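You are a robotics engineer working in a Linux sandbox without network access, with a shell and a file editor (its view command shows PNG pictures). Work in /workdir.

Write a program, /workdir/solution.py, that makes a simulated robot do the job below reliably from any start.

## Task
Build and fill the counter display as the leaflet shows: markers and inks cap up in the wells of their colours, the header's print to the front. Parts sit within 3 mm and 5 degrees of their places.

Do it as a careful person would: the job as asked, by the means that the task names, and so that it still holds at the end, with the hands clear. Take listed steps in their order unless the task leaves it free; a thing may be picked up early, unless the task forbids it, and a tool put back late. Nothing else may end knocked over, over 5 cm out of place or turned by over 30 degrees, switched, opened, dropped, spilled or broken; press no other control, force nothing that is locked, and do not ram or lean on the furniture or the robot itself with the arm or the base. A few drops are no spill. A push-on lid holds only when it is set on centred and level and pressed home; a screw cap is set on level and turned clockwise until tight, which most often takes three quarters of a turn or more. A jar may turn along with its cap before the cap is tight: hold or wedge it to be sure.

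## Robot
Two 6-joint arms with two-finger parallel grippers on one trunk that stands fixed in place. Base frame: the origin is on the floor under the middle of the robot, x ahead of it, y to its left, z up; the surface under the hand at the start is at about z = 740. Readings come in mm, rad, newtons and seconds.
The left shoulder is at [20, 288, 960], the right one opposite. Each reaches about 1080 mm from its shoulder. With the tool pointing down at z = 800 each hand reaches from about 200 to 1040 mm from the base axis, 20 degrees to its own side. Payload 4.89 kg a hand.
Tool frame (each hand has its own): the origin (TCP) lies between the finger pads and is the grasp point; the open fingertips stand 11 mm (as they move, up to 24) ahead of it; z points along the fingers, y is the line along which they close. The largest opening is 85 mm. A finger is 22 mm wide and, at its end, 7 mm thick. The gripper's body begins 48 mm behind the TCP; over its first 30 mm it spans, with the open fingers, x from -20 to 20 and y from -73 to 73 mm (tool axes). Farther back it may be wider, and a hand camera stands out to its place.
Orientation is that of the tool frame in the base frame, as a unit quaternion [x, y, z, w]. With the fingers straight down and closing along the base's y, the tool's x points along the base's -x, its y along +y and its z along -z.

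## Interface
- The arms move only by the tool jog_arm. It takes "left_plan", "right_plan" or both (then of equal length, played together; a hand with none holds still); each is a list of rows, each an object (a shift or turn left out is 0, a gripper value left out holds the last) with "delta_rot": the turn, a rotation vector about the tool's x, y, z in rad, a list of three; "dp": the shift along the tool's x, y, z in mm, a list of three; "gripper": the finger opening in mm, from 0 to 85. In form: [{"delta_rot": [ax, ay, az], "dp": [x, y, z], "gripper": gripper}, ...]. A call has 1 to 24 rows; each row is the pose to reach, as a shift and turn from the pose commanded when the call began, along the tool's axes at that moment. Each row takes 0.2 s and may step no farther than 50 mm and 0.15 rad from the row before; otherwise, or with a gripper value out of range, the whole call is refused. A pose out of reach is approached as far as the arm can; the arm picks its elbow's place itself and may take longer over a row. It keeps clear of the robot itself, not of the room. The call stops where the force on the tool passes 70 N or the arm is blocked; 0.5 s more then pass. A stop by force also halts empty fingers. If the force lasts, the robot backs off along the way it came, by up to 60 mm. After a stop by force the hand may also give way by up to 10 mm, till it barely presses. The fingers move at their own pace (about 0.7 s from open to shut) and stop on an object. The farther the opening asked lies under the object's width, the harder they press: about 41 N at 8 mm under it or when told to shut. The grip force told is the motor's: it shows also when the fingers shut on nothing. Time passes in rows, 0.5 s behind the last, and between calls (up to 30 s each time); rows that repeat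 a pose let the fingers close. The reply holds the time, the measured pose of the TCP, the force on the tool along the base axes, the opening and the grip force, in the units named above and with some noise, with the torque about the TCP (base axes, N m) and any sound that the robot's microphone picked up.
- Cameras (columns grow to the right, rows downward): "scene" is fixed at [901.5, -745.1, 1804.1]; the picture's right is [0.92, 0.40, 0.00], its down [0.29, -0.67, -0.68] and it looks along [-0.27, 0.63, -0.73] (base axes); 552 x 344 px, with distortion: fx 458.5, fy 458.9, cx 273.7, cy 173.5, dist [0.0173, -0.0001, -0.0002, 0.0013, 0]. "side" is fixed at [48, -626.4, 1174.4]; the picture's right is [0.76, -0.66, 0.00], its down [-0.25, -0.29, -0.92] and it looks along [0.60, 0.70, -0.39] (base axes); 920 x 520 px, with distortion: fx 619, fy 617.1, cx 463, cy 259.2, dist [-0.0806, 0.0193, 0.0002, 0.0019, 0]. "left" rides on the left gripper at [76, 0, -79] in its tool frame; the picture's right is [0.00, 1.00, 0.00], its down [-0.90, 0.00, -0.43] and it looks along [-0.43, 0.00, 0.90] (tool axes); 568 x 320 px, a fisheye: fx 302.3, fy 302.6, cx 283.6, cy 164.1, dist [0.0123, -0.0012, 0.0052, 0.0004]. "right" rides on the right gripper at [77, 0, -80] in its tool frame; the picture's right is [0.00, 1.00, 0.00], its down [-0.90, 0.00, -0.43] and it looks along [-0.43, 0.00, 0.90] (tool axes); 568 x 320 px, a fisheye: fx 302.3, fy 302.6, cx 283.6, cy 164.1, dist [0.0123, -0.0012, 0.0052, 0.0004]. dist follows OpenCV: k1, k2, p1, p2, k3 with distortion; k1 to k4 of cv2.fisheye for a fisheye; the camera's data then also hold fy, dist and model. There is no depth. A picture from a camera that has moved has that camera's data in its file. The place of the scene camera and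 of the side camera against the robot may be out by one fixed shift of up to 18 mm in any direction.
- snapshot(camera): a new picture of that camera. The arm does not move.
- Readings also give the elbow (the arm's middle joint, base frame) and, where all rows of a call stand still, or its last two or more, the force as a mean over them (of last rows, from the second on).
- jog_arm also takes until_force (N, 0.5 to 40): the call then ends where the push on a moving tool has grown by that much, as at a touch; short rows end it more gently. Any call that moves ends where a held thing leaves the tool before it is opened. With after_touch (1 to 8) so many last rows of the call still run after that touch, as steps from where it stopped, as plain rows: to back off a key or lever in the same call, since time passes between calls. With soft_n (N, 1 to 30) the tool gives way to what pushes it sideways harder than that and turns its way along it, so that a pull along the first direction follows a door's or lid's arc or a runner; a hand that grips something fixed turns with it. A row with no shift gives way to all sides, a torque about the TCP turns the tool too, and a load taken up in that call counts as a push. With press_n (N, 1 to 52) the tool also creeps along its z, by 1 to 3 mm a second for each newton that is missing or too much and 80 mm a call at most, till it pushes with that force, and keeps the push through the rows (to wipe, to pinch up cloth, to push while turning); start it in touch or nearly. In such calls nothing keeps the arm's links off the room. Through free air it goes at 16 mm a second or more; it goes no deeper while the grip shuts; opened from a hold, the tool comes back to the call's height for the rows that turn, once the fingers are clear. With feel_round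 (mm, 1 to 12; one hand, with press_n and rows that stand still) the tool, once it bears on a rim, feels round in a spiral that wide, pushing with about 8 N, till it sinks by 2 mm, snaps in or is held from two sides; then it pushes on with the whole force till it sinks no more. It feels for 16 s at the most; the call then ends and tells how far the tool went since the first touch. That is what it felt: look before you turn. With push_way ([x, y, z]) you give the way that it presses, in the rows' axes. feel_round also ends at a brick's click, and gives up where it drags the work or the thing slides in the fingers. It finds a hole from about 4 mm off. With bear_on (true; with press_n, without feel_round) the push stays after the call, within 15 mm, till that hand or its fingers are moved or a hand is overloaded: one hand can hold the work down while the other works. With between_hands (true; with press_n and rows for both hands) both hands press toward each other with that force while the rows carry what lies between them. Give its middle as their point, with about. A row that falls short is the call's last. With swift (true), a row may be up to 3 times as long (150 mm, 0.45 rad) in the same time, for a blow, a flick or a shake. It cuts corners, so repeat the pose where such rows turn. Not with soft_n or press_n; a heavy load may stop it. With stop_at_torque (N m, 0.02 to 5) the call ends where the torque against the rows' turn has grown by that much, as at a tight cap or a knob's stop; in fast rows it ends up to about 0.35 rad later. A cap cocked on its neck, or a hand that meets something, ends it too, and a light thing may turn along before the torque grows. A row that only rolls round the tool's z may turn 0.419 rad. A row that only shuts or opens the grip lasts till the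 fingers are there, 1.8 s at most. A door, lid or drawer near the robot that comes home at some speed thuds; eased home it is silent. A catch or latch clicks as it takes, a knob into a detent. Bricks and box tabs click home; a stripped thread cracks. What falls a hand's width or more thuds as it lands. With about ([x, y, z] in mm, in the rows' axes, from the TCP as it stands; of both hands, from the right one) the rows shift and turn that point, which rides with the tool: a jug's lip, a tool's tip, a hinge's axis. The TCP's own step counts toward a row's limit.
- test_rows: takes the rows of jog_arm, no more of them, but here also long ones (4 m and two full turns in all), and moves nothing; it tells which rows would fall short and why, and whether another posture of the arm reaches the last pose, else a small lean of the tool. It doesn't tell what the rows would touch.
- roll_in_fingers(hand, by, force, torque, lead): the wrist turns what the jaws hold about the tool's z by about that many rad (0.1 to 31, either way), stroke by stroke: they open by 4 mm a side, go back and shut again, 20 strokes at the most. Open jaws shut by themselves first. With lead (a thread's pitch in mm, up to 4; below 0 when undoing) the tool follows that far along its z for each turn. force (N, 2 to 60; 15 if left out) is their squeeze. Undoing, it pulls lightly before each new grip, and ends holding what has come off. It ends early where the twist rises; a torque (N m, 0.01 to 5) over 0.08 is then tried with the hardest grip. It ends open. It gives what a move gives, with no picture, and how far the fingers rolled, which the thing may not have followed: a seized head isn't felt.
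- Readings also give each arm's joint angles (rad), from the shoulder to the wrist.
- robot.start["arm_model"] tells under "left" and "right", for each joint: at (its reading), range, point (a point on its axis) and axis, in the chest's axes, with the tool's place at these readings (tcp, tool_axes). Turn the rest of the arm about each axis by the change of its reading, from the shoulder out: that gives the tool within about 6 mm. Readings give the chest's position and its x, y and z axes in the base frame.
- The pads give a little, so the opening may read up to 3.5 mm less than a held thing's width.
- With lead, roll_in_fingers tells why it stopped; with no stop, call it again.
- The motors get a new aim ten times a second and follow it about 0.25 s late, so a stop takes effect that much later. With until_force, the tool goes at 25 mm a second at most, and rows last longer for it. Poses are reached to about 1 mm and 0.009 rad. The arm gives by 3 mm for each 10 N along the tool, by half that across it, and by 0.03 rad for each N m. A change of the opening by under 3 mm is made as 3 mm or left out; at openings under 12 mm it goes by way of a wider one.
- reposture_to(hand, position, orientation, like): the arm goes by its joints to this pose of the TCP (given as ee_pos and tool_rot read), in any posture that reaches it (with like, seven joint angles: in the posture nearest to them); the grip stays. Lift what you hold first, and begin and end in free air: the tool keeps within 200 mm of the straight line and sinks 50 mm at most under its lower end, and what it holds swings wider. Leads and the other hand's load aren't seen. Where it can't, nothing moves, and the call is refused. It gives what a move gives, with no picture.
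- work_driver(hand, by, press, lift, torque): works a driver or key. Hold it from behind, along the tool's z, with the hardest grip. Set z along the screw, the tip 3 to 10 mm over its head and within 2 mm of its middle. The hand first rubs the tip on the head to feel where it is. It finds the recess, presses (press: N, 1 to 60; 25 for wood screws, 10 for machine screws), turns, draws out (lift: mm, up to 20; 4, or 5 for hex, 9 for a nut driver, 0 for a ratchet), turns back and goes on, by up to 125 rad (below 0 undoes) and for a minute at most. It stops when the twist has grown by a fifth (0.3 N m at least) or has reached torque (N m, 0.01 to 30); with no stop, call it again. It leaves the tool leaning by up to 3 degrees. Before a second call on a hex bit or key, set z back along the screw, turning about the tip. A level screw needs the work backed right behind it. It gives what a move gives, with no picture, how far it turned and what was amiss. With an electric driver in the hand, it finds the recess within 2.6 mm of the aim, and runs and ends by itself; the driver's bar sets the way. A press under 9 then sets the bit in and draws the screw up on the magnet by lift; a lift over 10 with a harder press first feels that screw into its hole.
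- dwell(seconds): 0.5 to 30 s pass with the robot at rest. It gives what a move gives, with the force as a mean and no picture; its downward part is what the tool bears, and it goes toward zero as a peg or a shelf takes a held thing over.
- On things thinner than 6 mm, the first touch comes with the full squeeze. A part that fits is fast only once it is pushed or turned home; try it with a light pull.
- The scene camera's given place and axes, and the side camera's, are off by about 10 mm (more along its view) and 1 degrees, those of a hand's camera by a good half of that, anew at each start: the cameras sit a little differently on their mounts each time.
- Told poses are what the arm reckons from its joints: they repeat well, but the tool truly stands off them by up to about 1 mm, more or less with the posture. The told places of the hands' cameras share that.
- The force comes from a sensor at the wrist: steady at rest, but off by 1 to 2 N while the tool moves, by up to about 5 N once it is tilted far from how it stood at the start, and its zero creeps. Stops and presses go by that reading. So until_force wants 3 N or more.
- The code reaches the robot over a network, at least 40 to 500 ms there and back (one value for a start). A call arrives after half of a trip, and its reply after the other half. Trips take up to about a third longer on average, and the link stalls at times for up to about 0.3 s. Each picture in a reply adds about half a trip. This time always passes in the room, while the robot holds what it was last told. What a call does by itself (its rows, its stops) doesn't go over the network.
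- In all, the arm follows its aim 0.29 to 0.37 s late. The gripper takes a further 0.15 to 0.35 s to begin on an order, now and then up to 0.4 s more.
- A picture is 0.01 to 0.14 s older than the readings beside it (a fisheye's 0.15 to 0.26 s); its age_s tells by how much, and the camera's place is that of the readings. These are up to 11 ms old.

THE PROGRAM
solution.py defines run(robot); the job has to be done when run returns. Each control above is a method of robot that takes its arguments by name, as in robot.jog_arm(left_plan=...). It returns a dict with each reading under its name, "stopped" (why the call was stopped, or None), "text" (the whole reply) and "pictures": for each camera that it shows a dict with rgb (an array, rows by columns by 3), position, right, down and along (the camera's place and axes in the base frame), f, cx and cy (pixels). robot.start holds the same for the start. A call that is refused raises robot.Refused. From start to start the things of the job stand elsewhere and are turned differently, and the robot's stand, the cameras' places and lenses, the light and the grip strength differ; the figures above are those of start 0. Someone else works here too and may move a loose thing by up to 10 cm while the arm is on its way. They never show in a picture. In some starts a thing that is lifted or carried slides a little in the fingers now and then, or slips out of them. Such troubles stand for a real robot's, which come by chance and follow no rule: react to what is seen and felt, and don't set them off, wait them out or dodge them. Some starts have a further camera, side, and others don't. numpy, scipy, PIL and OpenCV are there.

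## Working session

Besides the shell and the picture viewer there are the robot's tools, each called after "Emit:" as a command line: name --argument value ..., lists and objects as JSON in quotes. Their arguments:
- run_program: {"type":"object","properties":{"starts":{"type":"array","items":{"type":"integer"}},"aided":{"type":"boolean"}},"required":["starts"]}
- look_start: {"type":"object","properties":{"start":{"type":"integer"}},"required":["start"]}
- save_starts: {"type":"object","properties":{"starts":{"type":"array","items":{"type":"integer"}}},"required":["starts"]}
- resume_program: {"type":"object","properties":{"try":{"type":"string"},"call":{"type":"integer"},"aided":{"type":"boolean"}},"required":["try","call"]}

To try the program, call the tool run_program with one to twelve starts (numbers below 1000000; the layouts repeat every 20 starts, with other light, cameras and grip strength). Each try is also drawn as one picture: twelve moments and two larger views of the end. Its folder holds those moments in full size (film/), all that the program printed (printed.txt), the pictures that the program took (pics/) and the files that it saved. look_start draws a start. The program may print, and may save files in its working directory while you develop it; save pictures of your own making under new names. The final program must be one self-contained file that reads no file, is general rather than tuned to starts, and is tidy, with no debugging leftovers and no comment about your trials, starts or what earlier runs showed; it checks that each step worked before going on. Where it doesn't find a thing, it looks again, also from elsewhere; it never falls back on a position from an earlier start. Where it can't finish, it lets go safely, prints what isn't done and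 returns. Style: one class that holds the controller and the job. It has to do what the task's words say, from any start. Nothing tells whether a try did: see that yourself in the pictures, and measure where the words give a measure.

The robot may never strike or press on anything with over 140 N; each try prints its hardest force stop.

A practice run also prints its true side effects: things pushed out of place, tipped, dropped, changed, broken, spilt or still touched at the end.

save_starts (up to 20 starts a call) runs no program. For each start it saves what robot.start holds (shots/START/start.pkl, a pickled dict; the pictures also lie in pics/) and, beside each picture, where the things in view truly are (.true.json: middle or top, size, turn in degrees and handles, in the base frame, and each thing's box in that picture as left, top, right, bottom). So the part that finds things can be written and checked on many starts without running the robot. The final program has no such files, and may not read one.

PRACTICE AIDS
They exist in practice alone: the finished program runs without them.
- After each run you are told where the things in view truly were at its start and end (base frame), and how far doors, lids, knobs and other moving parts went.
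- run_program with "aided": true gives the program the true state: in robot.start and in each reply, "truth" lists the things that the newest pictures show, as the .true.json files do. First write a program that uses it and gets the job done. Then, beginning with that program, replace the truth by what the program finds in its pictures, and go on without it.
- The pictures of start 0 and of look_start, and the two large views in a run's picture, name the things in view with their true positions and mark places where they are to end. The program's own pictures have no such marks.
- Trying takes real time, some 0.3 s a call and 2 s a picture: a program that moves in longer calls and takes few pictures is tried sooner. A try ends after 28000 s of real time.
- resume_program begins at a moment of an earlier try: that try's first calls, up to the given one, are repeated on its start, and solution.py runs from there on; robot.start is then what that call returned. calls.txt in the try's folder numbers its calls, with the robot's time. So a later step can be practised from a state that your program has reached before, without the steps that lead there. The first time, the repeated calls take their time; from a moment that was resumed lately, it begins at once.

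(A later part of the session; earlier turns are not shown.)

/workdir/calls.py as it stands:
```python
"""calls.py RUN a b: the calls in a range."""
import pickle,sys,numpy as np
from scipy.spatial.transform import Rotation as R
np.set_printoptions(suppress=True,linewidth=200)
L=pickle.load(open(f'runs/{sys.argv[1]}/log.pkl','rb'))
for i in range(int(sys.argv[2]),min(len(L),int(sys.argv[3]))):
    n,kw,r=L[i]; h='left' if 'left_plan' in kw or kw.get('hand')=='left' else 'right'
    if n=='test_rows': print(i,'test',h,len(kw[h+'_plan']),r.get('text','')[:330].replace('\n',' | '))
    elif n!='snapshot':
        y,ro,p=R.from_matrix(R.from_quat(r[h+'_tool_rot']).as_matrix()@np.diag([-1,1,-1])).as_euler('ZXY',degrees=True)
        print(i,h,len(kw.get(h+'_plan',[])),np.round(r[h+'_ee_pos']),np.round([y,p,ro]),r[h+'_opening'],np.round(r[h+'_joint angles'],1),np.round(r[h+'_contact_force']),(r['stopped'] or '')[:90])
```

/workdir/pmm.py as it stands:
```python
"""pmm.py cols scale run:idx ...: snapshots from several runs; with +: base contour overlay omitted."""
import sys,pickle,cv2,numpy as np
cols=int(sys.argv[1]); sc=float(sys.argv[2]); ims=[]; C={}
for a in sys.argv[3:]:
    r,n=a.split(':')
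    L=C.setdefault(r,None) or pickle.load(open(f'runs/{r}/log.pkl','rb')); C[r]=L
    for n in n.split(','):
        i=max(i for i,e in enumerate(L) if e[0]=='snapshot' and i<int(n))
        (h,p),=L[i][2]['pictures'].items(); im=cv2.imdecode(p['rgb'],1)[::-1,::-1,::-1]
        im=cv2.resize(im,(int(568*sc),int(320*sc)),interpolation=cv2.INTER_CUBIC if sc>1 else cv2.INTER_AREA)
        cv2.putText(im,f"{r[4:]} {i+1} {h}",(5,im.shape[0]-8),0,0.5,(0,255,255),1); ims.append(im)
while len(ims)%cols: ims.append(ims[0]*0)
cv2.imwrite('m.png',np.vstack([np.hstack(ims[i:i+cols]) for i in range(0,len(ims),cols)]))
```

Emit:
run_program --starts '[1000,1001,1002,1003,1004,1005,1006,1007,1008,1009,1010,1011]' --aided true

```text
start 1000: the program ran to its end; ended at 887 s after 576 calls; force stops 0; side effects: none; picture: runs/018_start1000/film.png
truly, at the start (base frame, mm): white display base middle [553.0, 16.0, 752.0], turned -49.0 degrees; teal side cheek middle [620.0, 395.0, 783.0], turned -90.0 degrees; teal side cheek middle [620.0, 305.0, 783.0], turned -90.0 degrees; printed header board middle [668.0, 350.0, 844.0], turned -90.0 degrees; teal marker bridge middle [480.0, 355.0, 759.0], turned -90.0 degrees; black refill marker middle [663.0, -240.0, 811.0], turned -90.0 degrees; blue refill marker middle [608.0, -295.0, 811.0], turned -90.0 degrees; green refill marker middle [608.0, -185.0, 811.0], turned -90.0 degrees; orange refill marker middle [663.0, -295.0, 811.0], turned -90.0 degrees; red refill marker middle [663.0, -185.0, 811.0], turned -90.0 degrees; purple refill marker middle [608.0, -240.0, 811.0], turned -90.0 degrees; black ink refill middle [445.0, -343.0, 777.0], turned -97.0 degrees; blue ink refill middle [460.0,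 -224.0, 777.0], turned -97.0 degrees; red ink refill middle [452.0, -284.0, 777.0], turned -97.0 degrees; ink bottle tray middle [452.0, -284.0, 746.0], turned -97.0 degrees; leaflet middle [863.0, 157.0, 873.0], turned -101.0 degrees
truly, at the end (base frame, mm): white display base middle [553.0, 16.0, 752.0], turned -49.0 degrees; teal side cheek middle [486.0, 110.0, 785.0], turned -140.0 degrees; teal side cheek middle [635.0, -63.0, 785.0], turned -139.0 degrees; printed header board middle [597.0, 54.0, 846.0], turned -49.0 degrees; teal marker bridge middle [560.0, 23.0, 815.0], turned 131.0 degrees; black refill marker middle [505.0, 86.0, 813.0], turned -95.0 degrees; blue refill marker middle [527.0, 61.0, 813.0], turned -80.0 degrees; green refill marker middle [548.0, 36.0, 813.0], turned -170.0 degrees; orange refill marker middle [571.0, 11.0, 813.0], turned -134.0 degrees; red refill marker middle [594.0, -15.0, 813.0], turned -138.0 degrees; purple refill marker middle [616.0, -40.0, 813.0], turned -124.0 degrees; black ink refill middle [483.0, 37.0, 779.0], turned -56.0 degrees; blue ink refill middle [523.0, -10.0, 779.0], turned -46.0 degrees; red ink refill middle [561.0, -54.0, 779.0], turned -56.0 degrees; ink bottle tray middle [452.0, -284.0, 746.0], turned -97.0 degrees
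red marker tries 1 slid3
header: it is not where it was
header tries 1 lean1.0
The display is built and filled.

start 1001: the program ran to its end; ended at 851 s after 582 calls; force stops 0; side effects: none; picture: runs/018_start1001/film.png
truly, at the start (base frame, mm): white display base middle [459.0, -69.0, 752.0], turned 91.0 degrees; teal side cheek middle [570.0, 295.0, 783.0], turned -90.0 degrees; teal side cheek middle [570.0, 205.0, 783.0], turned -90.0 degrees; printed header board middle [618.0, 250.0, 844.0], turned -90.0 degrees; teal marker bridge middle [430.0, 255.0, 759.0], turned -90.0 degrees; black refill marker middle [613.0, -340.0, 811.0], turned -90.0 degrees; blue refill marker middle [558.0, -395.0, 811.0], turned -90.0 degrees; green refill marker middle [558.0, -285.0, 811.0], turned -90.0 degrees; orange refill marker middle [613.0, -395.0, 811.0], turned -90.0 degrees; red refill marker middle [613.0, -285.0, 811.0], turned -90.0 degrees; purple refill marker middle [558.0, -340.0, 811.0], turned -90.0 degrees; black ink refill middle [466.0, -386.0, 777.0], turned -63.0 degrees; blue ink refill middle [412.0, -278.0, 777.0], turned -63.0 degrees; red ink refill middle [439.0, -332.0, 777.0], turned -63.0 degrees; ink bottle tray middle [439.0, -332.0, 746.0], turned -63.0 degrees; leaflet middle [771.0, -175.0, 873.0], turned -82.0 degrees
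truly, at the end (base frame, mm): white display base middle [459.0, -68.0, 752.0], turned 91.0 degrees; teal side cheek middle [452.0, -182.0, 785.0], turned -179.0 degrees; teal side cheek middle [447.0, 46.0, 785.0], turned -179.0 degrees; printed header board middle [405.0, -70.0, 846.0], turned 91.0 degrees; teal marker bridge middle [450.0, -68.0, 815.0], turned -89.0 degrees; black refill marker middle [451.0, -154.0, 813.0], turned -28.0 degrees; blue refill marker middle [450.0, -120.0, 813.0], turned 32.0 degrees; green refill marker middle [449.0, -85.0, 813.0], turned -59.0 degrees; orange refill marker middle [449.0, -52.0, 813.0], turned 1.0 degrees; red refill marker middle [448.0, -18.0, 813.0], turned -13.0 degrees; purple refill marker middle [447.0, 16.0, 813.0], turned -15.0 degrees; black ink refill middle [501.0, -127.0, 779.0], turned 138.0 degrees; blue ink refill middle [500.0, -67.0, 779.0], turned 114.0 degrees; red ink refill middle [499.0, -7.0, 779.0], turned 124.0 degrees; ink bottle tray middle [439.0, -332.0, 746.0], turned -63.0 degrees
header tries 1 lean2.3 lean-0.8
The display is built and filled.

start 1002: the program ran to its end; ended at 856 s after 549 calls; force stops 0; side effects: none; picture: runs/018_start1002/film.png
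truly, at the start (base frame, mm): white display base middle [526.0, -80.0, 752.0], turned 127.0 degrees; teal side cheek middle [620.0, 295.0, 783.0], turned -90.0 degrees; teal side cheek middle [620.0, 205.0, 783.0], turned -90.0 degrees; printed header board middle [668.0, 250.0, 844.0], turned -90.0 degrees; teal marker bridge middle [480.0, 255.0, 759.0], turned -90.0 degrees; black refill marker middle [663.0, -340.0, 811.0], turned -90.0 degrees; blue refill marker middle [608.0, -395.0, 811.0], turned -90.0 degrees; green refill marker middle [608.0, -285.0, 811.0], turned -90.0 degrees; orange refill marker middle [663.0, -395.0, 811.0], turned -90.0 degrees; red refill marker middle [663.0, -285.0, 811.0], turned -90.0 degrees; purple refill marker middle [608.0, -340.0, 811.0], turned -90.0 degrees; black ink refill middle [495.0, -457.0, 777.0], turned -87.0 degrees; blue ink refill middle [490.0, -337.0, 777.0], turned -87.0 degrees; red ink refill middle [493.0, -397.0, 777.0], turned -87.0 degrees; ink bottle tray middle [493.0, -397.0, 746.0], turned -87.0 degrees; leaflet middle [873.0, 15.0, 873.0], turned -94.0 degrees
truly, at the end (base frame, mm): white display base middle [526.0, -81.0, 752.0], turned 127.0 degrees; teal side cheek middle [587.0, -177.0, 785.0], turned -143.0 degrees; teal side cheek middle [449.0, 4.0, 785.0], turned -143.0 degrees; printed header board middle [480.0, -115.0, 846.0], turned 127.0 degrees; teal marker bridge middle [518.0, -87.0, 815.0], turned -53.0 degrees; black refill marker middle [568.0, -155.0, 813.0], turned -38.0 degrees; blue refill marker middle [548.0, -128.0, 813.0], turned -83.0 degrees; green refill marker middle [528.0, -99.0, 813.0], turned -82.0 degrees; orange refill marker middle [507.0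, -73.0, 813.0], turned -113.0 degrees; red refill marker middle [487.0, -46.0, 813.0], turned -128.0 degrees; purple refill marker middle [466.0, -19.0, 813.0], turned -112.0 degrees; black ink refill middle [594.0, -104.0, 779.0], turned 176.0 degrees; blue ink refill middle [557.0, -57.0, 779.0], turned 135.0 degrees; red ink refill middle [521.0, -8.0, 779.0], turned 150.0 degrees; ink bottle tray middle [493.0, -397.0, 746.0], turned -87.0 degrees
header tries 1 lean0.5
The display is built and filled.

start 1003: the program ran to its end; ended at 1059 s after 571 calls; force stops 0; side effects: none; picture: runs/018_start1003/film.png
truly, at the start (base frame, mm): white display base middle [588.0, -49.0, 752.0], turned -167.0 degrees; teal side cheek middle [670.0, 245.0, 783.0], turned -90.0 degrees; teal side cheek middle [670.0, 155.0, 783.0], turned -90.0 degrees; printed header board middle [718.0, 200.0, 844.0], turned -90.0 degrees; teal marker bridge middle [530.0, 205.0, 759.0], turned -90.0 degrees; black refill marker middle [713.0, -390.0, 811.0], turned -90.0 degrees; blue refill marker middle [658.0, -445.0, 811.0], turned -90.0 degrees; green refill marker middle [658.0, -335.0, 811.0], turned -90.0 degrees; orange refill marker middle [713.0, -445.0, 811.0], turned -90.0 degrees; red refill marker middle [713.0, -335.0, 811.0], turned -90.0 degrees; purple refill marker middle [658.0, -390.0, 811.0], turned -90.0 degrees; black ink refill middle [578.0, -380.0, 777.0], turned -53.0 degrees; blue ink refill middle [506.0, -284.0, 777.0], turned -53.0 degrees; red ink refill middle [542.0, -332.0, 777.0], turned -53.0 degrees; ink bottle tray middle [542.0, -332.0, 746.0], turned -53.0 degrees
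truly, at the end (base frame, mm): white display base middle [588.0, -49.0, 752.0], turned -167.0 degrees; teal side cheek middle [702.0, -35.0, 785.0], turned -77.0 degrees; teal side cheek middle [479.0, -84.0, 785.0], turned -77.0 degrees; printed header board middle [600.0, -105.0, 846.0], turned -167.0 degrees; teal marker bridge middle [591.0, -59.0, 815.0], turned 13.0 degrees; black refill marker middle [673.0, -41.0, 813.0], turned -17.0 degrees; blue refill marker middle [639.0, -48.0, 813.0], turned -17.0 degrees; green refill marker middle [607.0, -56.0, 813.0], turned -17.0 degrees; orange refill marker middle [573.0, -62.0, 813.0], turned -47.0 degrees; red refill marker middle [540.0, -70.0, 813.0], turned -63.0 degrees; purple refill marker middle [507.0, -78.0, 813.0], turned -48.0 degrees; black ink refill middle [638.0, 4.0, 779.0], turned -121.0 degrees; blue ink refill middle [579.0, -10.0, 779.0], turned -131.0 degrees; red ink refill middle [520.0, -23.0, 779.0], turned -125.0 degrees; ink bottle tray middle [542.0, -332.0, 746.0], turned -53.0 degrees
first cheek tries 1 push3
header tries 1 lean0.6
The display is built and filled.

start 1004: the program ran to its end; ended at 1031 s after 625 calls; force stops 0; side effects: none; picture: runs/018_start1004/film.png
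truly, at the start (base frame, mm): white display base middle [429.0, -118.0, 752.0], turned 8.0 degrees; teal side cheek middle [470.0, 245.0, 783.0], turned -90.0 degrees; teal side cheek middle [470.0, 155.0, 783.0], turned -90.0 degrees; printed header board middle [518.0, 200.0, 844.0], turned -90.0 degrees; teal marker bridge middle [330.0, 205.0, 759.0], turned -90.0 degrees; black refill marker middle [513.0, -390.0, 811.0], turned -90.0 degrees; blue refill marker middle [458.0, -445.0, 811.0], turned -90.0 degrees; green refill marker middle [458.0, -335.0, 811.0], turned -90.0 degrees; orange refill marker middle [513.0, -445.0, 811.0], turned -90.0 degrees; red refill marker middle [513.0, -335.0, 811.0], turned -90.0 degrees; purple refill marker middle [458.0, -390.0, 811.0], turned -90.0 degrees; black ink refill middle [352.0, -450.0, 777.0], turned -97.0 degrees; blue ink refill middle [367.0, -331.0, 777.0], turned -97.0 degrees; red ink refill middle [359.0, -391.0, 777.0], turned -97.0 degrees; leaflet middle [759.0, -150.0, 873.0], turned -96.0 degrees; ink bottle tray middle [359.0, -391.0, 746.0], turned -97.0 degrees
truly, at the end (base frame, mm): white display base middle [429.0, -118.0, 752.0], turned 8.0 degrees; teal side cheek middle [315.0, -124.0, 785.0], turned -82.0 degrees; teal side cheek middle [541.0, -93.0, 785.0], turned -82.0 degrees; printed header board middle [518.0, 200.0, 844.0], turned -90.0 degrees; teal marker bridge middle [428.0, -109.0, 815.0], turned 8.0 degrees; black refill marker middle [344.0, -119.0, 813.0], turned -22.0 degrees; blue refill marker middle [376.0, -115.0, 813.0], turned -23.0 degrees; green refill marker middle [411.0, -110.0, 813.0], turned -22.0 degrees; orange refill marker middle [445.0,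 -107.0, 813.0], turned -51.0 degrees; red refill marker middle [478.0, -102.0, 813.0], turned -77.0 degrees; purple refill marker middle [512.0, -97.0, 813.0], turned -52.0 degrees; black ink refill middle [376.0, -165.0, 779.0], turned 76.0 degrees; blue ink refill middle [434.0, -157.0, 779.0], turned 32.0 degrees; red ink refill middle [495.0, -150.0, 777.0], turned -60.0 degrees; ink bottle tray middle [359.0, -391.0, 746.0], turned -97.0 degrees
bridge tries 1 push2
red ink: it slipped out of the fingers
red ink: there is no room to take it
red ink: there is no room to take it
red ink: there is no room to take it
red ink: there is no room to take it
red ink: there is no room to take it
Stopped: the red ink could not be put in
Not done: red ink, header

start 1005: the program ran to its end; ended at 1102 s after 570 calls; force stops 0; side effects: none; picture: runs/018_start1005/film.png
truly, at the start (base frame, mm): white display base middle [505.0, -39.0, 752.0], turned 17.0 degrees; teal side cheek middle [620.0, 295.0, 783.0], turned -90.0 degrees; teal side cheek middle [620.0, 205.0, 783.0], turned -90.0 degrees; printed header board middle [668.0, 250.0, 844.0], turned -90.0 degrees; teal marker bridge middle [480.0, 255.0, 759.0], turned -90.0 degrees; black refill marker middle [662.0, -340.0, 811.0], turned -90.0 degrees; blue refill marker middle [607.0, -395.0, 811.0], turned -90.0 degrees; green refill marker middle [607.0, -285.0, 811.0], turned -90.0 degrees; orange refill marker middle [662.0, -395.0, 811.0], turned -90.0 degrees; red refill marker middle [662.0, -285.0, 811.0], turned -90.0 degrees; purple refill marker middle [607.0, -340.0, 811.0], turned -90.0 degrees; black ink refill middle [535.0, -392.0, 777.0], turned -93.0 degrees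; blue ink refill middle [541.0, -272.0, 777.0], turned -93.0 degrees; red ink refill middle [538.0, -332.0, 777.0], turned -93.0 degrees; ink bottle tray middle [538.0, -332.0, 746.0], turned -93.0 degrees
truly, at the end (base frame, mm): white display base middle [505.0, -39.0, 752.0], turned 17.0 degrees; teal side cheek middle [611.0, 3.0, 785.0], turned -73.0 degrees; teal side cheek middle [393.0, -63.0, 785.0], turned -73.0 degrees; printed header board middle [489.0, 15.0, 846.0], turned 17.0 degrees; teal marker bridge middle [502.0, -30.0, 815.0], turned 17.0 degrees; black refill marker middle [421.0, -55.0, 813.0], turned -12.0 degrees; blue refill marker middle [453.0, -45.0, 813.0], turned -13.0 degrees; green refill marker middle [486.0, -35.0, 813.0], turned -104.0 degrees; orange refill marker middle [518.0, -25.0, 813.0], turned -42.0 degrees; red refill marker middle [550.0, -15.0, 813.0], turned -58.0 degrees; purple refill marker middle [583.0, -5.0, 813.0], turned -58.0 degrees; black ink refill middle [459.0, -95.0, 779.0], turned 14.0 degrees; blue ink refill middle [516.0, -78.0, 779.0], turned 19.0 degrees; red ink refill middle [574.0, -60.0, 779.0], turned 20.0 degrees; ink bottle tray middle [538.0, -332.0, 746.0], turned -93.0 degrees
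header tries 2 lean0.8
The display is built and filled.

start 1006: the program ran to its end; ended at 1207 s after 679 calls; force stops 0; side effects: none; picture: runs/018_start1006/film.png
truly, at the start (base frame, mm): white display base middle [434.0, -29.0, 752.0], turned -6.0 degrees; teal side cheek middle [520.0, 345.0, 783.0], turned -90.0 degrees; teal side cheek middle [520.0, 255.0, 783.0], turned -90.0 degrees; printed header board middle [568.0, 300.0, 844.0], turned -90.0 degrees; teal marker bridge middle [380.0, 305.0, 759.0], turned -90.0 degrees; black refill marker middle [562.0, -290.0, 811.0], turned -90.0 degrees; blue refill marker middle [507.0, -345.0, 811.0], turned -90.0 degrees; green refill marker middle [507.0, -235.0, 811.0], turned -90.0 degrees; orange refill marker middle [562.0, -345.0, 811.0], turned -90.0 degrees; red refill marker middle [562.0, -235.0, 811.0], turned -90.0 degrees; purple refill marker middle [507.0, -290.0, 811.0], turned -90.0 degrees; black ink refill middle [329.0, -382.0, 777.0], turned -85.0 degrees; blue ink refill middle [319.0, -262.0, 777.0], turned -85.0 degrees; red ink refill middle [324.0, -322.0, 777.0], turned -85.0 degrees; leaflet middle [750.0, -102.0, 873.0], turned -84.0 degrees
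truly, at the end (base frame, mm): white display base middle [434.0, -29.0, 752.0], turned -6.0 degrees; teal side cheek middle [549.0, -31.0, 785.0], turned -96.0 degrees; teal side cheek middle [322.0, -5.0, 785.0], turned -96.0 degrees; printed header board middle [442.0, 30.0, 846.0], turned -6.0 degrees; teal marker bridge middle [436.0, -19.0, 815.0], turned 174.0 degrees; black refill marker middle [351.0, -10.0, 813.0], turned -7.0 degrees; blue refill marker middle [384.0, -12.0, 813.0], turned -37.0 degrees; green refill marker middle [419.0, -17.0, 813.0], turned -127.0 degrees; orange refill marker middle [452.0, -20.0, 813.0], turned -67.0 degrees; red refill marker middle [486.0, -24.0, 813.0], turned -82.0 degrees; purple refill marker middle [519.0, -27.0, 813.0], turned -81.0 degrees; black ink refill middle [370.0, -62.0, 779.0], turned 72.0 degrees; blue ink refill middle [429.0, -69.0, 779.0], turned 24.0 degrees; red ink refill middle [490.0, -76.0, 779.0], turned 53.0 degrees; ink bottle tray middle [324.0, -322.0, 746.0], turned -85.0 degrees
header tries 2 feel-15 lean2.2 lean-2.4 lean1.3 lean1.8
The display is built and filled.

start 1007: the program ran to its end; ended at 875 s after 545 calls; force stops 0; side effects: none; picture: runs/018_start1007/film.png
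truly, at the start (base frame, mm): white display base middle [508.0, -111.0, 752.0], turned -162.0 degrees; teal side cheek middle [620.0, 295.0, 783.0], turned -90.0 degrees; teal side cheek middle [620.0, 205.0, 783.0], turned -90.0 degrees; printed header board middle [668.0, 250.0, 844.0], turned -90.0 degrees; teal marker bridge middle [480.0, 255.0, 759.0], turned -90.0 degrees; black refill marker middle [663.0, -340.0, 811.0], turned -90.0 degrees; blue refill marker middle [608.0, -395.0, 811.0], turned -90.0 degrees; green refill marker middle [608.0, -285.0, 811.0], turned -90.0 degrees; orange refill marker middle [663.0, -395.0, 811.0], turned -90.0 degrees; red refill marker middle [663.0, -285.0, 811.0], turned -90.0 degrees; purple refill marker middle [608.0, -340.0, 811.0], turned -90.0 degrees; black ink refill middle [449.0, -401.0, 777.0], turned -98.0 degrees; blue ink refill middle [465.0, -282.0, 777.0], turned -98.0 degrees; red ink refill middle [457.0, -341.0, 777.0], turned -98.0 degrees; ink bottle tray middle [457.0, -341.0, 746.0], turned -98.0 degrees; leaflet middle [819.0, -157.0, 873.0], turned -87.0 degrees
truly, at the end (base frame, mm): white display base middle [508.0, -111.0, 752.0], turned -162.0 degrees; teal side cheek middle [619.0, -85.0, 785.0], turned -72.0 degrees; teal side cheek middle [403.0, -156.0, 785.0], turned -72.0 degrees; printed header board middle [527.0, -166.0, 846.0], turned -162.0 degrees; teal marker bridge middle [511.0, -121.0, 815.0], turned 18.0 degrees; black refill marker middle [591.0, -94.0, 813.0], turned -27.0 degrees; blue refill marker middle [559.0, -105.0, 813.0], turned -28.0 degrees; green refill marker middle [527.0, -116.0, 813.0], turned -116.0 degrees; orange refill marker middle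 [494.0, -127.0, 813.0], turned -57.0 degrees; red refill marker middle [462.0, -137.0, 813.0], turned -71.0 degrees; purple refill marker middle [430.0, -147.0, 813.0], turned -72.0 degrees; black ink refill middle [552.0, -54.0, 779.0], turned -164.0 degrees; blue ink refill middle [496.0, -73.0, 779.0], turned -155.0 degrees; red ink refill middle [438.0, -92.0, 779.0], turned -154.0 degrees; ink bottle tray middle [457.0, -341.0, 746.0], turned -98.0 degrees
header tries 1 lean1.1
The display is built and filled.

start 1008: the program ran to its end; ended at 1719 s after 1004 calls; force stops 0; side effects: none; picture: runs/018_start1008/film.png
truly, at the start (base frame, mm): white display base middle [516.0, 21.0, 752.0], turned 86.0 degrees; teal side cheek middle [620.0, 345.0, 783.0], turned -90.0 degrees; teal side cheek middle [620.0, 255.0, 783.0], turned -90.0 degrees; printed header board middle [668.0, 300.0, 844.0], turned -90.0 degrees; teal marker bridge middle [480.0, 305.0, 759.0], turned -90.0 degrees; black refill marker middle [663.0, -290.0, 811.0], turned -90.0 degrees; blue refill marker middle [608.0, -345.0, 811.0], turned -90.0 degrees; green refill marker middle [608.0, -235.0, 811.0], turned -90.0 degrees; orange refill marker middle [663.0, -345.0, 811.0], turned -90.0 degrees; red refill marker middle [663.0, -235.0, 811.0], turned -90.0 degrees; purple refill marker middle [608.0, -290.0, 811.0], turned -90.0 degrees; black ink refill middle [522.0, -316.0, 777.0], turned -94.0 degrees; blue ink refill middle [530.0, -196.0, 777.0], turned -94.0 degrees; red ink refill middle [526.0, -256.0, 777.0], turned -94.0 degrees; ink bottle tray middle [526.0, -256.0, 746.0], turned -94.0 degrees; leaflet middle [891.0, -28.0, 873.0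], turned -100.0 degrees
truly, at the end (base frame, mm): white display base middle [516.0, 20.0, 752.0], turned 86.0 degrees; teal side cheek middle [498.0, -93.0, 785.0], turned 176.0 degrees; teal side cheek middle [514.0, 134.0, 785.0], turned 176.0 degrees; printed header board middle [458.0, 25.0, 846.0], turned 86.0 degrees; teal marker bridge middle [506.0, 20.0, 815.0], turned 86.0 degrees; black refill marker middle [501.0, -64.0, 813.0], turned -19.0 degrees; blue refill marker middle [503.0, -30.0, 813.0], turned 36.0 degrees; green refill marker middle [505.0, 3.0, 813.0], turned -64.0 degrees; orange refill marker middle [506.0, 37.0, 813.0], turned -20.0 degrees; red refill marker middle [509.0, 71.0, 813.0], turned -20.0 degrees; purple refill marker middle [512.0, 106.0, 813.0], turned -27.0 degrees; black ink refill middle [551.0, -43.0, 779.0], turned 82.0 degrees; blue ink refill middle [556.0, 17.0, 779.0], turned 91.0 degrees; red ink refill middle [560.0, 77.0, 779.0], turned 77.0 degrees; ink bottle tray middle [526.0, -256.0, 746.0], turned -94.0 degrees
first cheek tries 1 slid3
header: it is not where it was
header: it is not where it was
header: it is not where it was
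header: it is not where it was
header: it is not where it was
header: it is not where it was
Stopped: the header could not be put in
Not done: header

start 1009: the program ran to its end; ended at 1011 s after 558 calls; force stops 0; side effects: none; picture: runs/018_start1009/film.png
truly, at the start (base frame, mm): white display base middle [425.0, 29.0, 752.0], turned 75.0 degrees; teal side cheek middle [520.0, 395.0, 783.0], turned -90.0 degrees; teal side cheek middle [520.0, 305.0, 783.0], turned -90.0 degrees; printed header board middle [568.0, 350.0, 844.0], turned -90.0 degrees; teal marker bridge middle [380.0, 355.0, 759.0], turned -90.0 degrees; black refill marker middle [562.0, -240.0, 811.0], turned -90.0 degrees; blue refill marker middle [507.0, -295.0, 811.0], turned -90.0 degrees; green refill marker middle [507.0, -185.0, 811.0], turned -90.0 degrees; orange refill marker middle [562.0, -295.0, 811.0], turned -90.0 degrees; red refill marker middle [562.0, -185.0, 811.0], turned -90.0 degrees; purple refill marker middle [507.0, -240.0, 811.0], turned -90.0 degrees; black ink refill middle [407.0, -325.0, 777.0], turned -67.0 degrees; blue ink refill middle [361.0, -214.0, 777.0], turned -67.0 degrees; red ink refill middle [384.0, -269.0, 777.0], turned -67.0 degrees; ink bottle tray middle [384.0, -269.0, 746.0], turned -67.0 degrees; leaflet middle [767.0, -38.0, 873.0], turned -92.0 degrees
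truly, at the end (base frame, mm): white display base middle [425.0, 29.0, 752.0], turned 75.0 degrees; teal side cheek middle [445.0, 142.0, 785.0], turned 165.0 degrees; teal side cheek middle [385.0, -78.0, 785.0], turned 165.0 degrees; printed header board middle [369.0, 43.0, 846.0], turned 75.0 degrees; teal marker bridge middle [415.0, 32.0, 815.0], turned 75.0 degrees; black refill marker middle [393.0, -51.0, 813.0], turned -105.0 degrees; blue refill marker middle [402.0, -18.0, 813.0], turned 15.0 degrees; green refill marker middle [410.0, 15.0, 813.0], turned -75.0 degrees; orange refill marker middle [419.0, 47.0, 813.0], turned -30.0 degrees; red refill marker middle [428.0, 80.0, 813.0], turned -45.0 degrees; purple refill marker middle [437.0, 113.0, 813.0], turned -30.0 degrees; black ink refill middle [448.0, -39.0, 779.0], turned 122.0 degrees; blue ink refill middle [463.0, 19.0, 779.0], turned 83.0 degrees; red ink refill middle [480.0, 77.0, 779.0], turned 97.0 degrees; ink bottle tray middle [384.0, -269.0, 746.0], turned -67.0 degrees
header tries 1 lean0.6
The display is built and filled.

start 1010: the program ran to its end; ended at 868 s after 553 calls; force stops 0; side effects: none; picture: runs/018_start1010/film.png
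truly, at the start (base frame, mm): white display base middle [500.0, 26.0, 752.0], turned -23.0 degrees; teal side cheek middle [570.0, 345.0, 783.0], turned -90.0 degrees; teal side cheek middle [570.0, 255.0, 783.0], turned -90.0 degrees; printed header board middle [618.0, 300.0, 844.0], turned -90.0 degrees; teal marker bridge middle [430.0, 305.0, 759.0], turned -90.0 degrees; black refill marker middle [613.0, -290.0, 811.0], turned -90.0 degrees; blue refill marker middle [558.0, -345.0, 811.0], turned -90.0 degrees; green refill marker middle [558.0, -235.0, 811.0], turned -90.0 degrees; orange refill marker middle [613.0, -345.0, 811.0], turned -90.0 degrees; red refill marker middle [613.0, -235.0, 811.0], turned -90.0 degrees; purple refill marker middle [558.0, -290.0, 811.0], turned -90.0 degrees; black ink refill middle [443.0, -357.0, 777.0], turned -97.0 degrees; blue ink refill middle [458.0, -238.0, 777.0], turned -97.0 degrees; red ink refill middle [451.0, -297.0, 777.0], turned -97.0 degrees; leaflet middle [802.0, -91.0, 873.0], turned -94.0 degrees; ink bottle tray middle [451.0, -297.0, 746.0], turned -97.0 degrees
truly, at the end (base frame, mm): white display base middle [500.0, 26.0, 752.0], turned -23.0 degrees; teal side cheek middle [609.0, -9.0, 785.0], turned -113.0 degrees; teal side cheek middle [399.0, 81.0, 785.0], turned -113.0 degrees; printed header board middle [523.0, 80.0, 846.0], turned -23.0 degrees; teal marker bridge middle [504.0, 35.0, 815.0], turned 157.0 degrees; black refill marker middle [425.0, 70.0, 813.0], turned -8.0 degrees; blue refill marker middle [456.0, 56.0, 813.0], turned -54.0 degrees; green refill marker middle [488.0, 42.0, 813.0], turned -143.0 degrees; orange refill marker middle [519.0, 29.0, 813.0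], turned -98.0 degrees; red refill marker middle [550.0, 16.0, 813.0], turned -99.0 degrees; purple refill marker middle [582.0, 2.0, 813.0], turned -98.0 degrees; black ink refill middle [429.0, 14.0, 779.0], turned -31.0 degrees; blue ink refill middle [484.0, -11.0, 779.0], turned -19.0 degrees; red ink refill middle [540.0, -34.0, 779.0], turned -30.0 degrees; ink bottle tray middle [451.0, -297.0, 746.0], turned -97.0 degrees
header tries 2 lean1.2
The display is built and filled.

start 1011: the program ran to its end; ended at 869 s after 558 calls; force stops 0; side effects: none; picture: runs/018_start1011/film.png
truly, at the start (base frame, mm): white display base middle [589.0, 18.0, 752.0], turned -86.0 degrees; teal side cheek middle [620.0, 345.0, 783.0], turned -90.0 degrees; teal side cheek middle [620.0, 255.0, 783.0], turned -90.0 degrees; printed header board middle [668.0, 300.0, 844.0], turned -90.0 degrees; teal marker bridge middle [480.0, 305.0, 759.0], turned -90.0 degrees; black refill marker middle [662.0, -290.0, 811.0], turned -90.0 degrees; blue refill marker middle [607.0, -345.0, 811.0], turned -90.0 degrees; green refill marker middle [607.0, -235.0, 811.0], turned -90.0 degrees; orange refill marker middle [662.0, -345.0, 811.0], turned -90.0 degrees; red refill marker middle [662.0, -235.0, 811.0], turned -90.0 degrees; purple refill marker middle [607.0, -290.0, 811.0], turned -90.0 degrees; black ink refill middle [481.0, -310.0, 777.0], turned -80.0 degrees; blue ink refill middle [461.0, -192.0, 777.0], turned -80.0 degrees; red ink refill middle [471.0, -251.0, 777.0], turned -80.0 degrees; ink bottle tray middle [471.0, -251.0, 746.0], turned -80.0 degrees; leaflet middle [851.0, 56.0, 873.0], turned -78.0 degrees
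truly, at the end (base frame, mm): white display base middle [589.0, 18.0, 752.0], turned -86.0 degrees; teal side cheek middle [593.0, 132.0, 785.0], turned -177.0 degrees; teal side cheek middle [607.0, -95.0, 785.0], turned -176.0 degrees; printed header board middle [647.0, 22.0, 846.0], turned -86.0 degrees; teal marker bridge middle [600.0, 19.0, 815.0], turned 94.0 degrees; black refill marker middle [593.0, 104.0, 813.0], turned -11.0 degrees; blue refill marker middle [595.0, 69.0, 813.0], turned 34.0 degrees; green refill marker middle [599.0, 35.0, 813.0], turned -57.0 degrees; orange refill marker middle [600.0, 1.0, 813.0], turned -26.0 degrees; red refill marker middle [603.0, -33.0, 813.0], turned -11.0 degrees; purple refill marker middle [605.0, -66.0, 813.0], turned -11.0 degrees; black ink refill middle [546.0, 75.0, 779.0], turned -92.0 degrees; blue ink refill middle [549.0, 15.0, 779.0], turned -82.0 degrees; red ink refill middle [554.0, -44.0, 779.0], turned -76.0 degrees; ink bottle tray middle [471.0, -251.0, 746.0], turned -80.0 degrees
second cheek tries 2
header tries 1 lean0.8
The display is built and filled.
```

```bash
cd /workdir; sed -n '/INSTALL red ink/,$p' runs/018_start1004/trace.txt | cut -c1-130 | head -50; sed -n '/INSTALL header/,$p' runs/018_start1008/trace.txt | grep -v "  base" | cut -c1-130 | head -44
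```

```text
[494 782s] INSTALL red ink
[509 782s]   grasp right [ 359. -391.  796.  -55.  -15.   -0.]
[512 791s]    follow red ink 1 0.67 68 err [-0.2  1.3 -0. ] tilt 0.0/0
[515 796s]    follow red ink 1 0.77 115 err [-0.3  1.8 -0.4] tilt 0.0/0
[517 799s]    follow red ink 1 0.61 119 err [-0.4  1.9 -0.8] tilt 0.1/0
[519 802s]   push [-0.1 -0.3  0.2]
[521 805s]    measure_grip red ink 1 0.8 141 err [-0.3  1.7 -0.6] tilt 0.4/0
[521 805s]    measure_grip red ink 11 0.82 145 err [-0.3  1.6 -0.7] tilt 0.4/0
[521 805s]    slide -0.3 [13.2 -0.4 50.8] y -0.38
[524 812s] CLEAR
[537 826s]    search_loose red ink 17 0.85 87 err [-0.9  0.7 -1. ] tilt 96.3/97
[537 826s]    search_loose red ink 1 0.83 86 err [-1.   0.7 -1.2] tilt 97.2/97
[537 826s]    search_loose red ink 1 0.83 85 err [-1.   0.7 -1.1] tilt 97.3/97
[537 826s]    search_loose red ink 17 0.7 74 err [-1.   0.7  1.9] tilt 90.0/97
[537 826s]    search_loose red ink 1 0.71 75 err [-1.   0.7  1.8] tilt 90.0/97
[537 826s]    search_loose red ink 1 0.71 75 err [-1.   0.7  1.8] tilt 90.1/97
[537 826s]    search_loose red ink 19 0.79 81 err [-2.2 -0.2  2.1] tilt 97.1/97
[537 826s]    search_loose red ink 1 0.83 86 err [-1.4  0.5 -0.3] tilt 97.5/97
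[537 826s]    search_loose red ink 1 0.83 86 err [-1.1  0.6 -0.9] tilt 97.3/97
[538 838s] CLEAR
[549 861s]    base right 0.92 459 [ 428.8 -117.7  739.2] 7.6
[549 861s]    base right 0.9 465 [ 429.  -117.7  739.3] 7.7
[549 861s]    confirm red ink NONE 0.15 22 True err [-1.4  0.6  1.2] tilt 0.0/97
[559 874s]    search_loose red ink 19 0.77 78 err [-0.9  0.4 -0.7] tilt 96.0/97
[559 874s]    search_loose red ink 1 0.82 84 err [-1.1  0.4 -0.9] tilt 97.2/97
[559 874s]    search_loose red ink 1 0.81 83 err [-1.2  0.4 -0.7] tilt 97.4/97
[559 874s]    search_loose red ink 19 0.67 71 err [-1.1  0.4  1.9] tilt 90.0/97
[559 874s]    search_loose red ink 1 0.67 71 err [-1.3  0.6  1.9] tilt 90.0/97
[559 874s]    search_loose red ink 1 0.7 74 err [-1.3  0.7  1.8] tilt 90.1/97
[559 874s]    search_loose red ink 19 0.73 77 err [-2.4 -0.5  3.4] tilt 96.3/97
[559 874s]    search_loose red ink 1 0.81 83 err [-1.5  0.2  0.3] tilt 97.5/97
[559 874s]    search_loose red ink 1 0.81 83 err [-1.2  0.4 -0.7] tilt 97.5/97
[560 886s] CLEAR
[571 910s]    base right 0.92 455 [ 428.9 -117.5  739.3] 7.7
[571 910s]    base right 0.86 440 [ 429.1 -117.9  739.1] 7.7
[571 910s]    confirm red ink NONE 0.0 0 True err [-1.3  0.9  1.3] tilt 0.0/97
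[581 922s]    search_loose red ink 18 0.8 82 err [-0.3  0.8 -2.1] tilt 96.6/97
[581 922s]    search_loose red ink 1 0.82 83 err [-0.5  1.1 -2.5] tilt 97.4/97
[581 922s]    search_loose red ink 1 0.81 83 err [-0.4  1.  -2.6] tilt 97.4/97
[581 922s]    search_loose red ink 18 0.62 66 err [-0.8  0.4  1.9] tilt 90.0/97
[581 922s]    search_loose red ink 1 0.63 67 err [-1.1  0.8  1.8] tilt 90.0/97
[581 922s]    search_loose red ink 1 0.62 66 err [-1.1  1.   1.6] tilt 90.1/97
[581 922s]    search_loose red ink 18 0.72 75 err [-1.8 -0.1  1.8] tilt 97.2/97
[581 922s]    search_loose red ink 1 0.81 83 err [-0.8  0.9 -1.7] tilt 97.6/97
[581 922s]    search_loose red ink 1 0.81 83 err [-0.5  1.  -2.4] tilt 97.5/97
[582 934s] CLEAR
[593 957s]    base right 0.91 454 [ 428.8 -117.8  739.2] 7.7
[593 957s]    base right 0.87 449 [ 429.1 -117.9  739.2] 7.7
[593 957s]    confirm red ink NONE 0.0 0 True err [-1.4  0.5  1.2] tilt 0.0/97
[603 970s]    search_loose red ink 19 0.78 81 err [-0.4  0.5 -1.1] tilt 95.7/97
[495 770s] INSTALL header
[502 779s]   grasp left [666. 301. 926.  90.   0.  -1.]
[506 786s]    follow header 1 0.97 148 err [-0.8  0.4 -0. ] tilt 0.9/1
[511 794s]    follow header 1 1.0 207 err [-0.7  0.4 -0. ] tilt 0.9/1
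[517 802s]    follow header 1 0.99 161 err [-0.5  0.2 -0. ] tilt 0.8/1
[519 805s]   push [-0.2  0.   0.1]
[521 807s]    measure_grip header 1 1.0 144 err [-0.5  0.2 -0. ] tilt 0.1/0
[521 807s]    slide -0.0 [ -0.2   0.4 181.7] y 0.28
[533 823s]    measure_grip header 1 0.84 178 err [-1.7 -0.6  1.3] tilt 0.0/0
[533 823s]    measure_grip header 11 0.84 178 err [-1.7 -0.6  1.3] tilt 0.0/0
[533 823s]    slide -1.1 [ -1.1  -1.3 180.7] y -1.42
[539 834s]    measure_grip header 1 0.85 156 err [-2.1 -0.3  0.1] tilt 0.1/0
[539 834s]    measure_grip header 11 0.86 157 err [-2.1 -0.3  0. ] tilt 0.1/0
[539 834s]    slide -0.2 [ -0.5  -1.5 181.6] y -1.46
[544 844s]   touch [-0.1 -1.2  6.3] [0.4, 0.3, 1.2] 
[550 851s]   touch [0.1 0.1 6.3] [1.7, -2.2, 1.1] 
[555 856s]    confirm header 7 0.62 95 err [-1.7 -0.3  0.1] tilt 1.3/1
[561 860s]   grasp left [455.  25. 928. -94.  -0.   1.]
[564 863s]    follow header 1 0.97 59 err [-0.8 -0.3  0. ] tilt 1.7/1
[567 868s]    follow header 1 0.82 70 err [-1.3 -0.3  0. ] tilt 1.6/1
[569 871s]    follow header NONE 0.0 0 True err [-1.3 -0.3  0. ] tilt 1.6/1
[569 871s] CLEAR
[583 894s]    confirm header NONE 0.0 0 True err [-3.6 -0.2 -0.4] tilt 2.4/1
[639 1017s]    search_loose header 2 0.73 161 err [-2.5 -5.3 -0.6] tilt 0.8/1
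[639 1017s]    search_loose header 1 0.73 161 err [-2.3 -5.4 -0.5] tilt 1.0/1
[639 1017s]    search_loose header 1 0.73 161 err [-2.2 -5.3 -0.5] tilt 1.0/1
[639 1017s]    search_loose header 2 0.53 114 err [-2.3 -4.2 -6. ] tilt 0.0/1
[639 1017s]    search_loose header 1 0.52 112 err [-2.3 -4.3 -6. ] tilt 0.1/1
[639 1017s]    search_loose header 1 0.53 114 err [-2.2 -4.3 -6. ] tilt 0.1/1
[639 1017s]    search_loose header 2 0.51 114 err [-0.2 -0.9  1.2] tilt 2.7/1
[639 1017s]    search_loose header 1 0.72 158 err [-0.5  0.5 -0.6] tilt 1.7/1
[639 1017s]    search_loose header 1 0.72 159 err [-0.6  0.4 -0.6] tilt 1.7/1
[643 1017s]   grasp left [454.  20. 928. -94.  -0.   1.]
[647 1026s]    follow header 1 0.91 43 err [-1.6 -5.4 -0.5] tilt 1.4/1
[651 1033s]    follow header 1 0.9 93 err [-1.9 -5.4 -0.5] tilt 1.4/1
[654 1038s]    follow header NONE 0.0 0 True err [-1.9 -5.4 -0.5] tilt 1.4/1
[654 1038s] CLEAR
[668 1061s]    confirm header NONE 0.0 0 True err [-3.6 -0.2 -0.4] tilt 2.4/1
[725 1186s]    search header 4 0.66 147 err [-3.7 -4.3 -1.7] tilt 0.2/1
[725 1186s]    search_loose header 2 0.67 149 err [-3.4 -4.9 -1.5] tilt 0.4/1
[725 1186s]    search_loose header 1 0.68 150 err [-2.9 -5.1 -1.4] tilt 0.6/1
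[725 1186s]    search_loose header 1 0.68 152 err [-2.3 -5.  -1.4] tilt 0.9/1
[725 1186s]    search_loose header 2 0.49 105 err [-2.6 -3.3 -5.9] tilt 0.0/1
[725 1186s]    search_loose header 1 0.48 104 err [-2.7 -3.5 -5.8] tilt 0.0/1
```

```bash
cd /workdir && python calls.py 018_start1004 517 530 | cut -c1-260; python pmm.py 2 1.2 018_start1004:537,549 018_start1008:567,569; sed -n '/INSTALL header/,$p' runs/018_start1000/trace.txt | grep -v "  base" | cut -c1-130 | head -8;  sed -n '/INSTALL header/,$p' runs/018_start1006/trace.txt | grep -v "  base" | cut -c1-130 | tail -40
```

```text
517 right 1 [ 359. -389.  796.] [-55. -15.   0.] 30.1 [-0.2  0.1  0.   2.8  3.   1.7  0.7] [-0. -0.  1.] 
518 right 1 [ 359. -389.  796.] [-55. -15.   0.] 30.1 [-0.2  0.1  0.   2.8  3.   1.7  0.7] [ 0. -0.  1.] 
519 right 9 [ 359. -389.  836.] [-55. -15.   0.] 30.1 [-0.2 -0.2  0.   2.7  2.8  1.7  0.7] [-0. -0. -0.] 
521 test right 5 every row is in reach
522 right 6 [ 359. -389.  966.] [-55. -15.  -0.] 30.1 [-0.2 -0.6  0.   2.5  2.1  1.7  0.7] [ 0. -0. -1.] 
523 right 21 [ 462. -206.  966.] [ 62. -15.   0.] 18.2 [ 0.1 -0.1  0.   2.2  2.2  1.4 -1. ] [-0. -0.  0.] stopped in row 16 (right hand): the held thing left the tool; the commanded pose is now th
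524 right 1 [ 462. -206.  966.] [ 62. -15.   0.] 34.6 [ 0.1 -0.1  0.   2.2  2.2  1.4 -1. ] [-0. -0.  0.] 
525 right 1 [ 462. -206.  966.] [ 62. -15.   0.] 34.6 [ 0.1 -0.1  0.   2.2  2.2  1.4 -1. ] [-0. -0.  0.] 
526 right 6 [ 462. -206. 1040.] [ 62. -15.   0.] 34.6 [ 0.1 -0.2  0.   2.1  2.   1.4 -1. ] [ 0.  0. -0.] 
527 test right 4 every row is in reach
528 right 2 [ 462. -206. 1063.] [ 62. -15.   0.] 34.6 [ 0.1 -0.2  0.   2.   1.9  1.4 -1. ] [ 0.  0. -0.] 
529 right 10 [ 344. -207. 1062.] [ 0. -5. -0.] 34.6 [ 0.3 -0.4  0.   2.1  1.8  1.6  0.3] [0. 0. 0.] 
[492 747s] INSTALL header
[498 753s]   grasp left [669. 351. 926. -90.  -0.   0.]
[502 760s]    follow header 1 0.45 81 err [0.6 0.4 0.4] tilt 0.4/1
[505 766s]    follow header NONE 0.22 50 True err [0.6 0.4 0.4] tilt 0.4/1
[505 766s] CLEAR
[518 782s]    search header 40 0.71 621 err [1.2 1.  0.6] tilt 0.6/1
[518 782s]    search_loose header 40 0.76 701 err [1.  1.1 1.9] tilt 1.1/1
[518 782s]    search_loose header 1 0.72 665 err [0.9 1.  2.6] tilt 1.5/1
[542 981s]    follow header 1 1.0 174 err [-0.4  0.6 -0.1] tilt 0.6/1
[546 990s]    follow header 1 0.94 168 err [ 0.4  0.6 -0.1] tilt 1.0/1
[550 997s]    follow header 1 0.69 108 err [ 0.4  0.6 -0.1] tilt 1.0/1
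[552 1001s]   push [-0.3  0.1 -0.2]
[554 1004s]    measure_grip header 1 0.97 116 err [-0.2  0.6 -1.8] tilt 0.1/0
[554 1004s]    slide 1.8 [ -1.7   0.2 183.3] y 0.21
[565 1021s]    measure_grip header 1 0.98 211 err [0.9 0.6 0. ] tilt 0.2/0
[565 1021s]    measure_grip header 11 0.99 212 err [0.9 0.5 0.2] tilt 0.2/0
[565 1021s]    slide 0.3 [ -2.7   0.4 181.9] y 0.43
[573 1039s]    measure_grip header 1 0.94 362 err [-0.   0.4  0.5] tilt 0.1/0
[573 1039s]    measure_grip header 11 0.94 364 err [0.  0.5 0.2] tilt 0.1/0
[573 1039s]    slide -0.3 [ -1.8   0.4 181.2] y 0.32
[578 1050s]   touch [ 1.   0.  24.7] [-0.4, 2.0, 0.6] 
[581 1051s]    measure_grip header 3 0.92 356 err [ 0.1  0.4 -0. ] tilt 0.4/0
[581 1051s]    measure_grip header 11 0.94 361 err [ 0.2  0.5 -0.5] tilt 0.4/0
[581 1051s]    slide 0.3 [ -0.6   0.4 181.8] y 0.36
[586 1063s]   touch [ 0.3 -0.1 22. ] [-1.7, 1.4, 1.1] 
[587 1067s]   feel [  0.9  -1.8 -15.2] 4 [-1.8, 2.1, 1.5] : it sank and bears again, or is held from two sides; the comm
[592 1074s]   touch [-0.2  0.   6. ] [-0.3, -0.8, 1.6] 
[597 1080s]    confirm header 7 0.69 186 err [-0.9  0.6 -2. ] tilt 2.3/2
[603 1088s]   grasp left [440.  35. 926.  -7.  -0.  -2.]
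[606 1093s]    follow header 1 0.75 45 err [-0.7  1.4 -1.9] tilt 2.1/2
[609 1099s]    follow header 1 0.73 113 err [-0.9  0.3 -1.9] tilt 2.3/2
[613 1106s]    follow header 1 0.81 91 err [-0.8  0.7 -1.8] tilt 2.2/2
[622 1121s]   touch [-0.2  0.1  7.3] [-0.4, 2.3, 1.2] 
[627 1127s]    confirm header 7 0.6 163 err [-0.2  0.6 -2.5] tilt 2.4/2
[631 1127s]   grasp left [439.  21. 925.  -7.  -0.   2.]
[634 1133s]    follow header 1 0.93 65 err [-0.2  0.8 -2.5] tilt 2.4/2
[637 1139s]    follow header 1 0.63 97 err [-0.2  0.5 -2.5] tilt 2.4/2
[641 1146s]    follow header 1 0.62 69 err [-0.2  0.4 -2.5] tilt 2.4/2
[647 1157s]   touch [-0.2 -0.1  5.8] [-1.1, 0.4, 1.2] 
[652 1162s]    confirm header 7 0.49 101 err [-0.7  1.2 -0.7] tilt 1.3/1
[656 1162s]   grasp left [440.  32. 927.  -7.  -0.  -1.]
[659 1169s]    follow header 1 0.69 48 err [-0.8  1.1 -0.8] tilt 1.3/1
[662 1175s]    follow header 1 0.8 123 err [-0.8  0.9 -0.8] tilt 1.4/1
[664 1179s]    follow header 1 0.6 67 err [-0.8  0.9 -0.8] tilt 1.4/1
[670 1189s]   touch [0.2 0.1 6.2] [-0.4, 2.9, 0.9] 
[675 1195s]    confirm header 7 0.78 211 err [-2.6  1.3 -1.2] tilt 1.9/2
[675 1195s] DONE header 2 [ 0.1 -0.5 -0.8] [-0.741  1.767]
[675 1195s] CLEAR
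```

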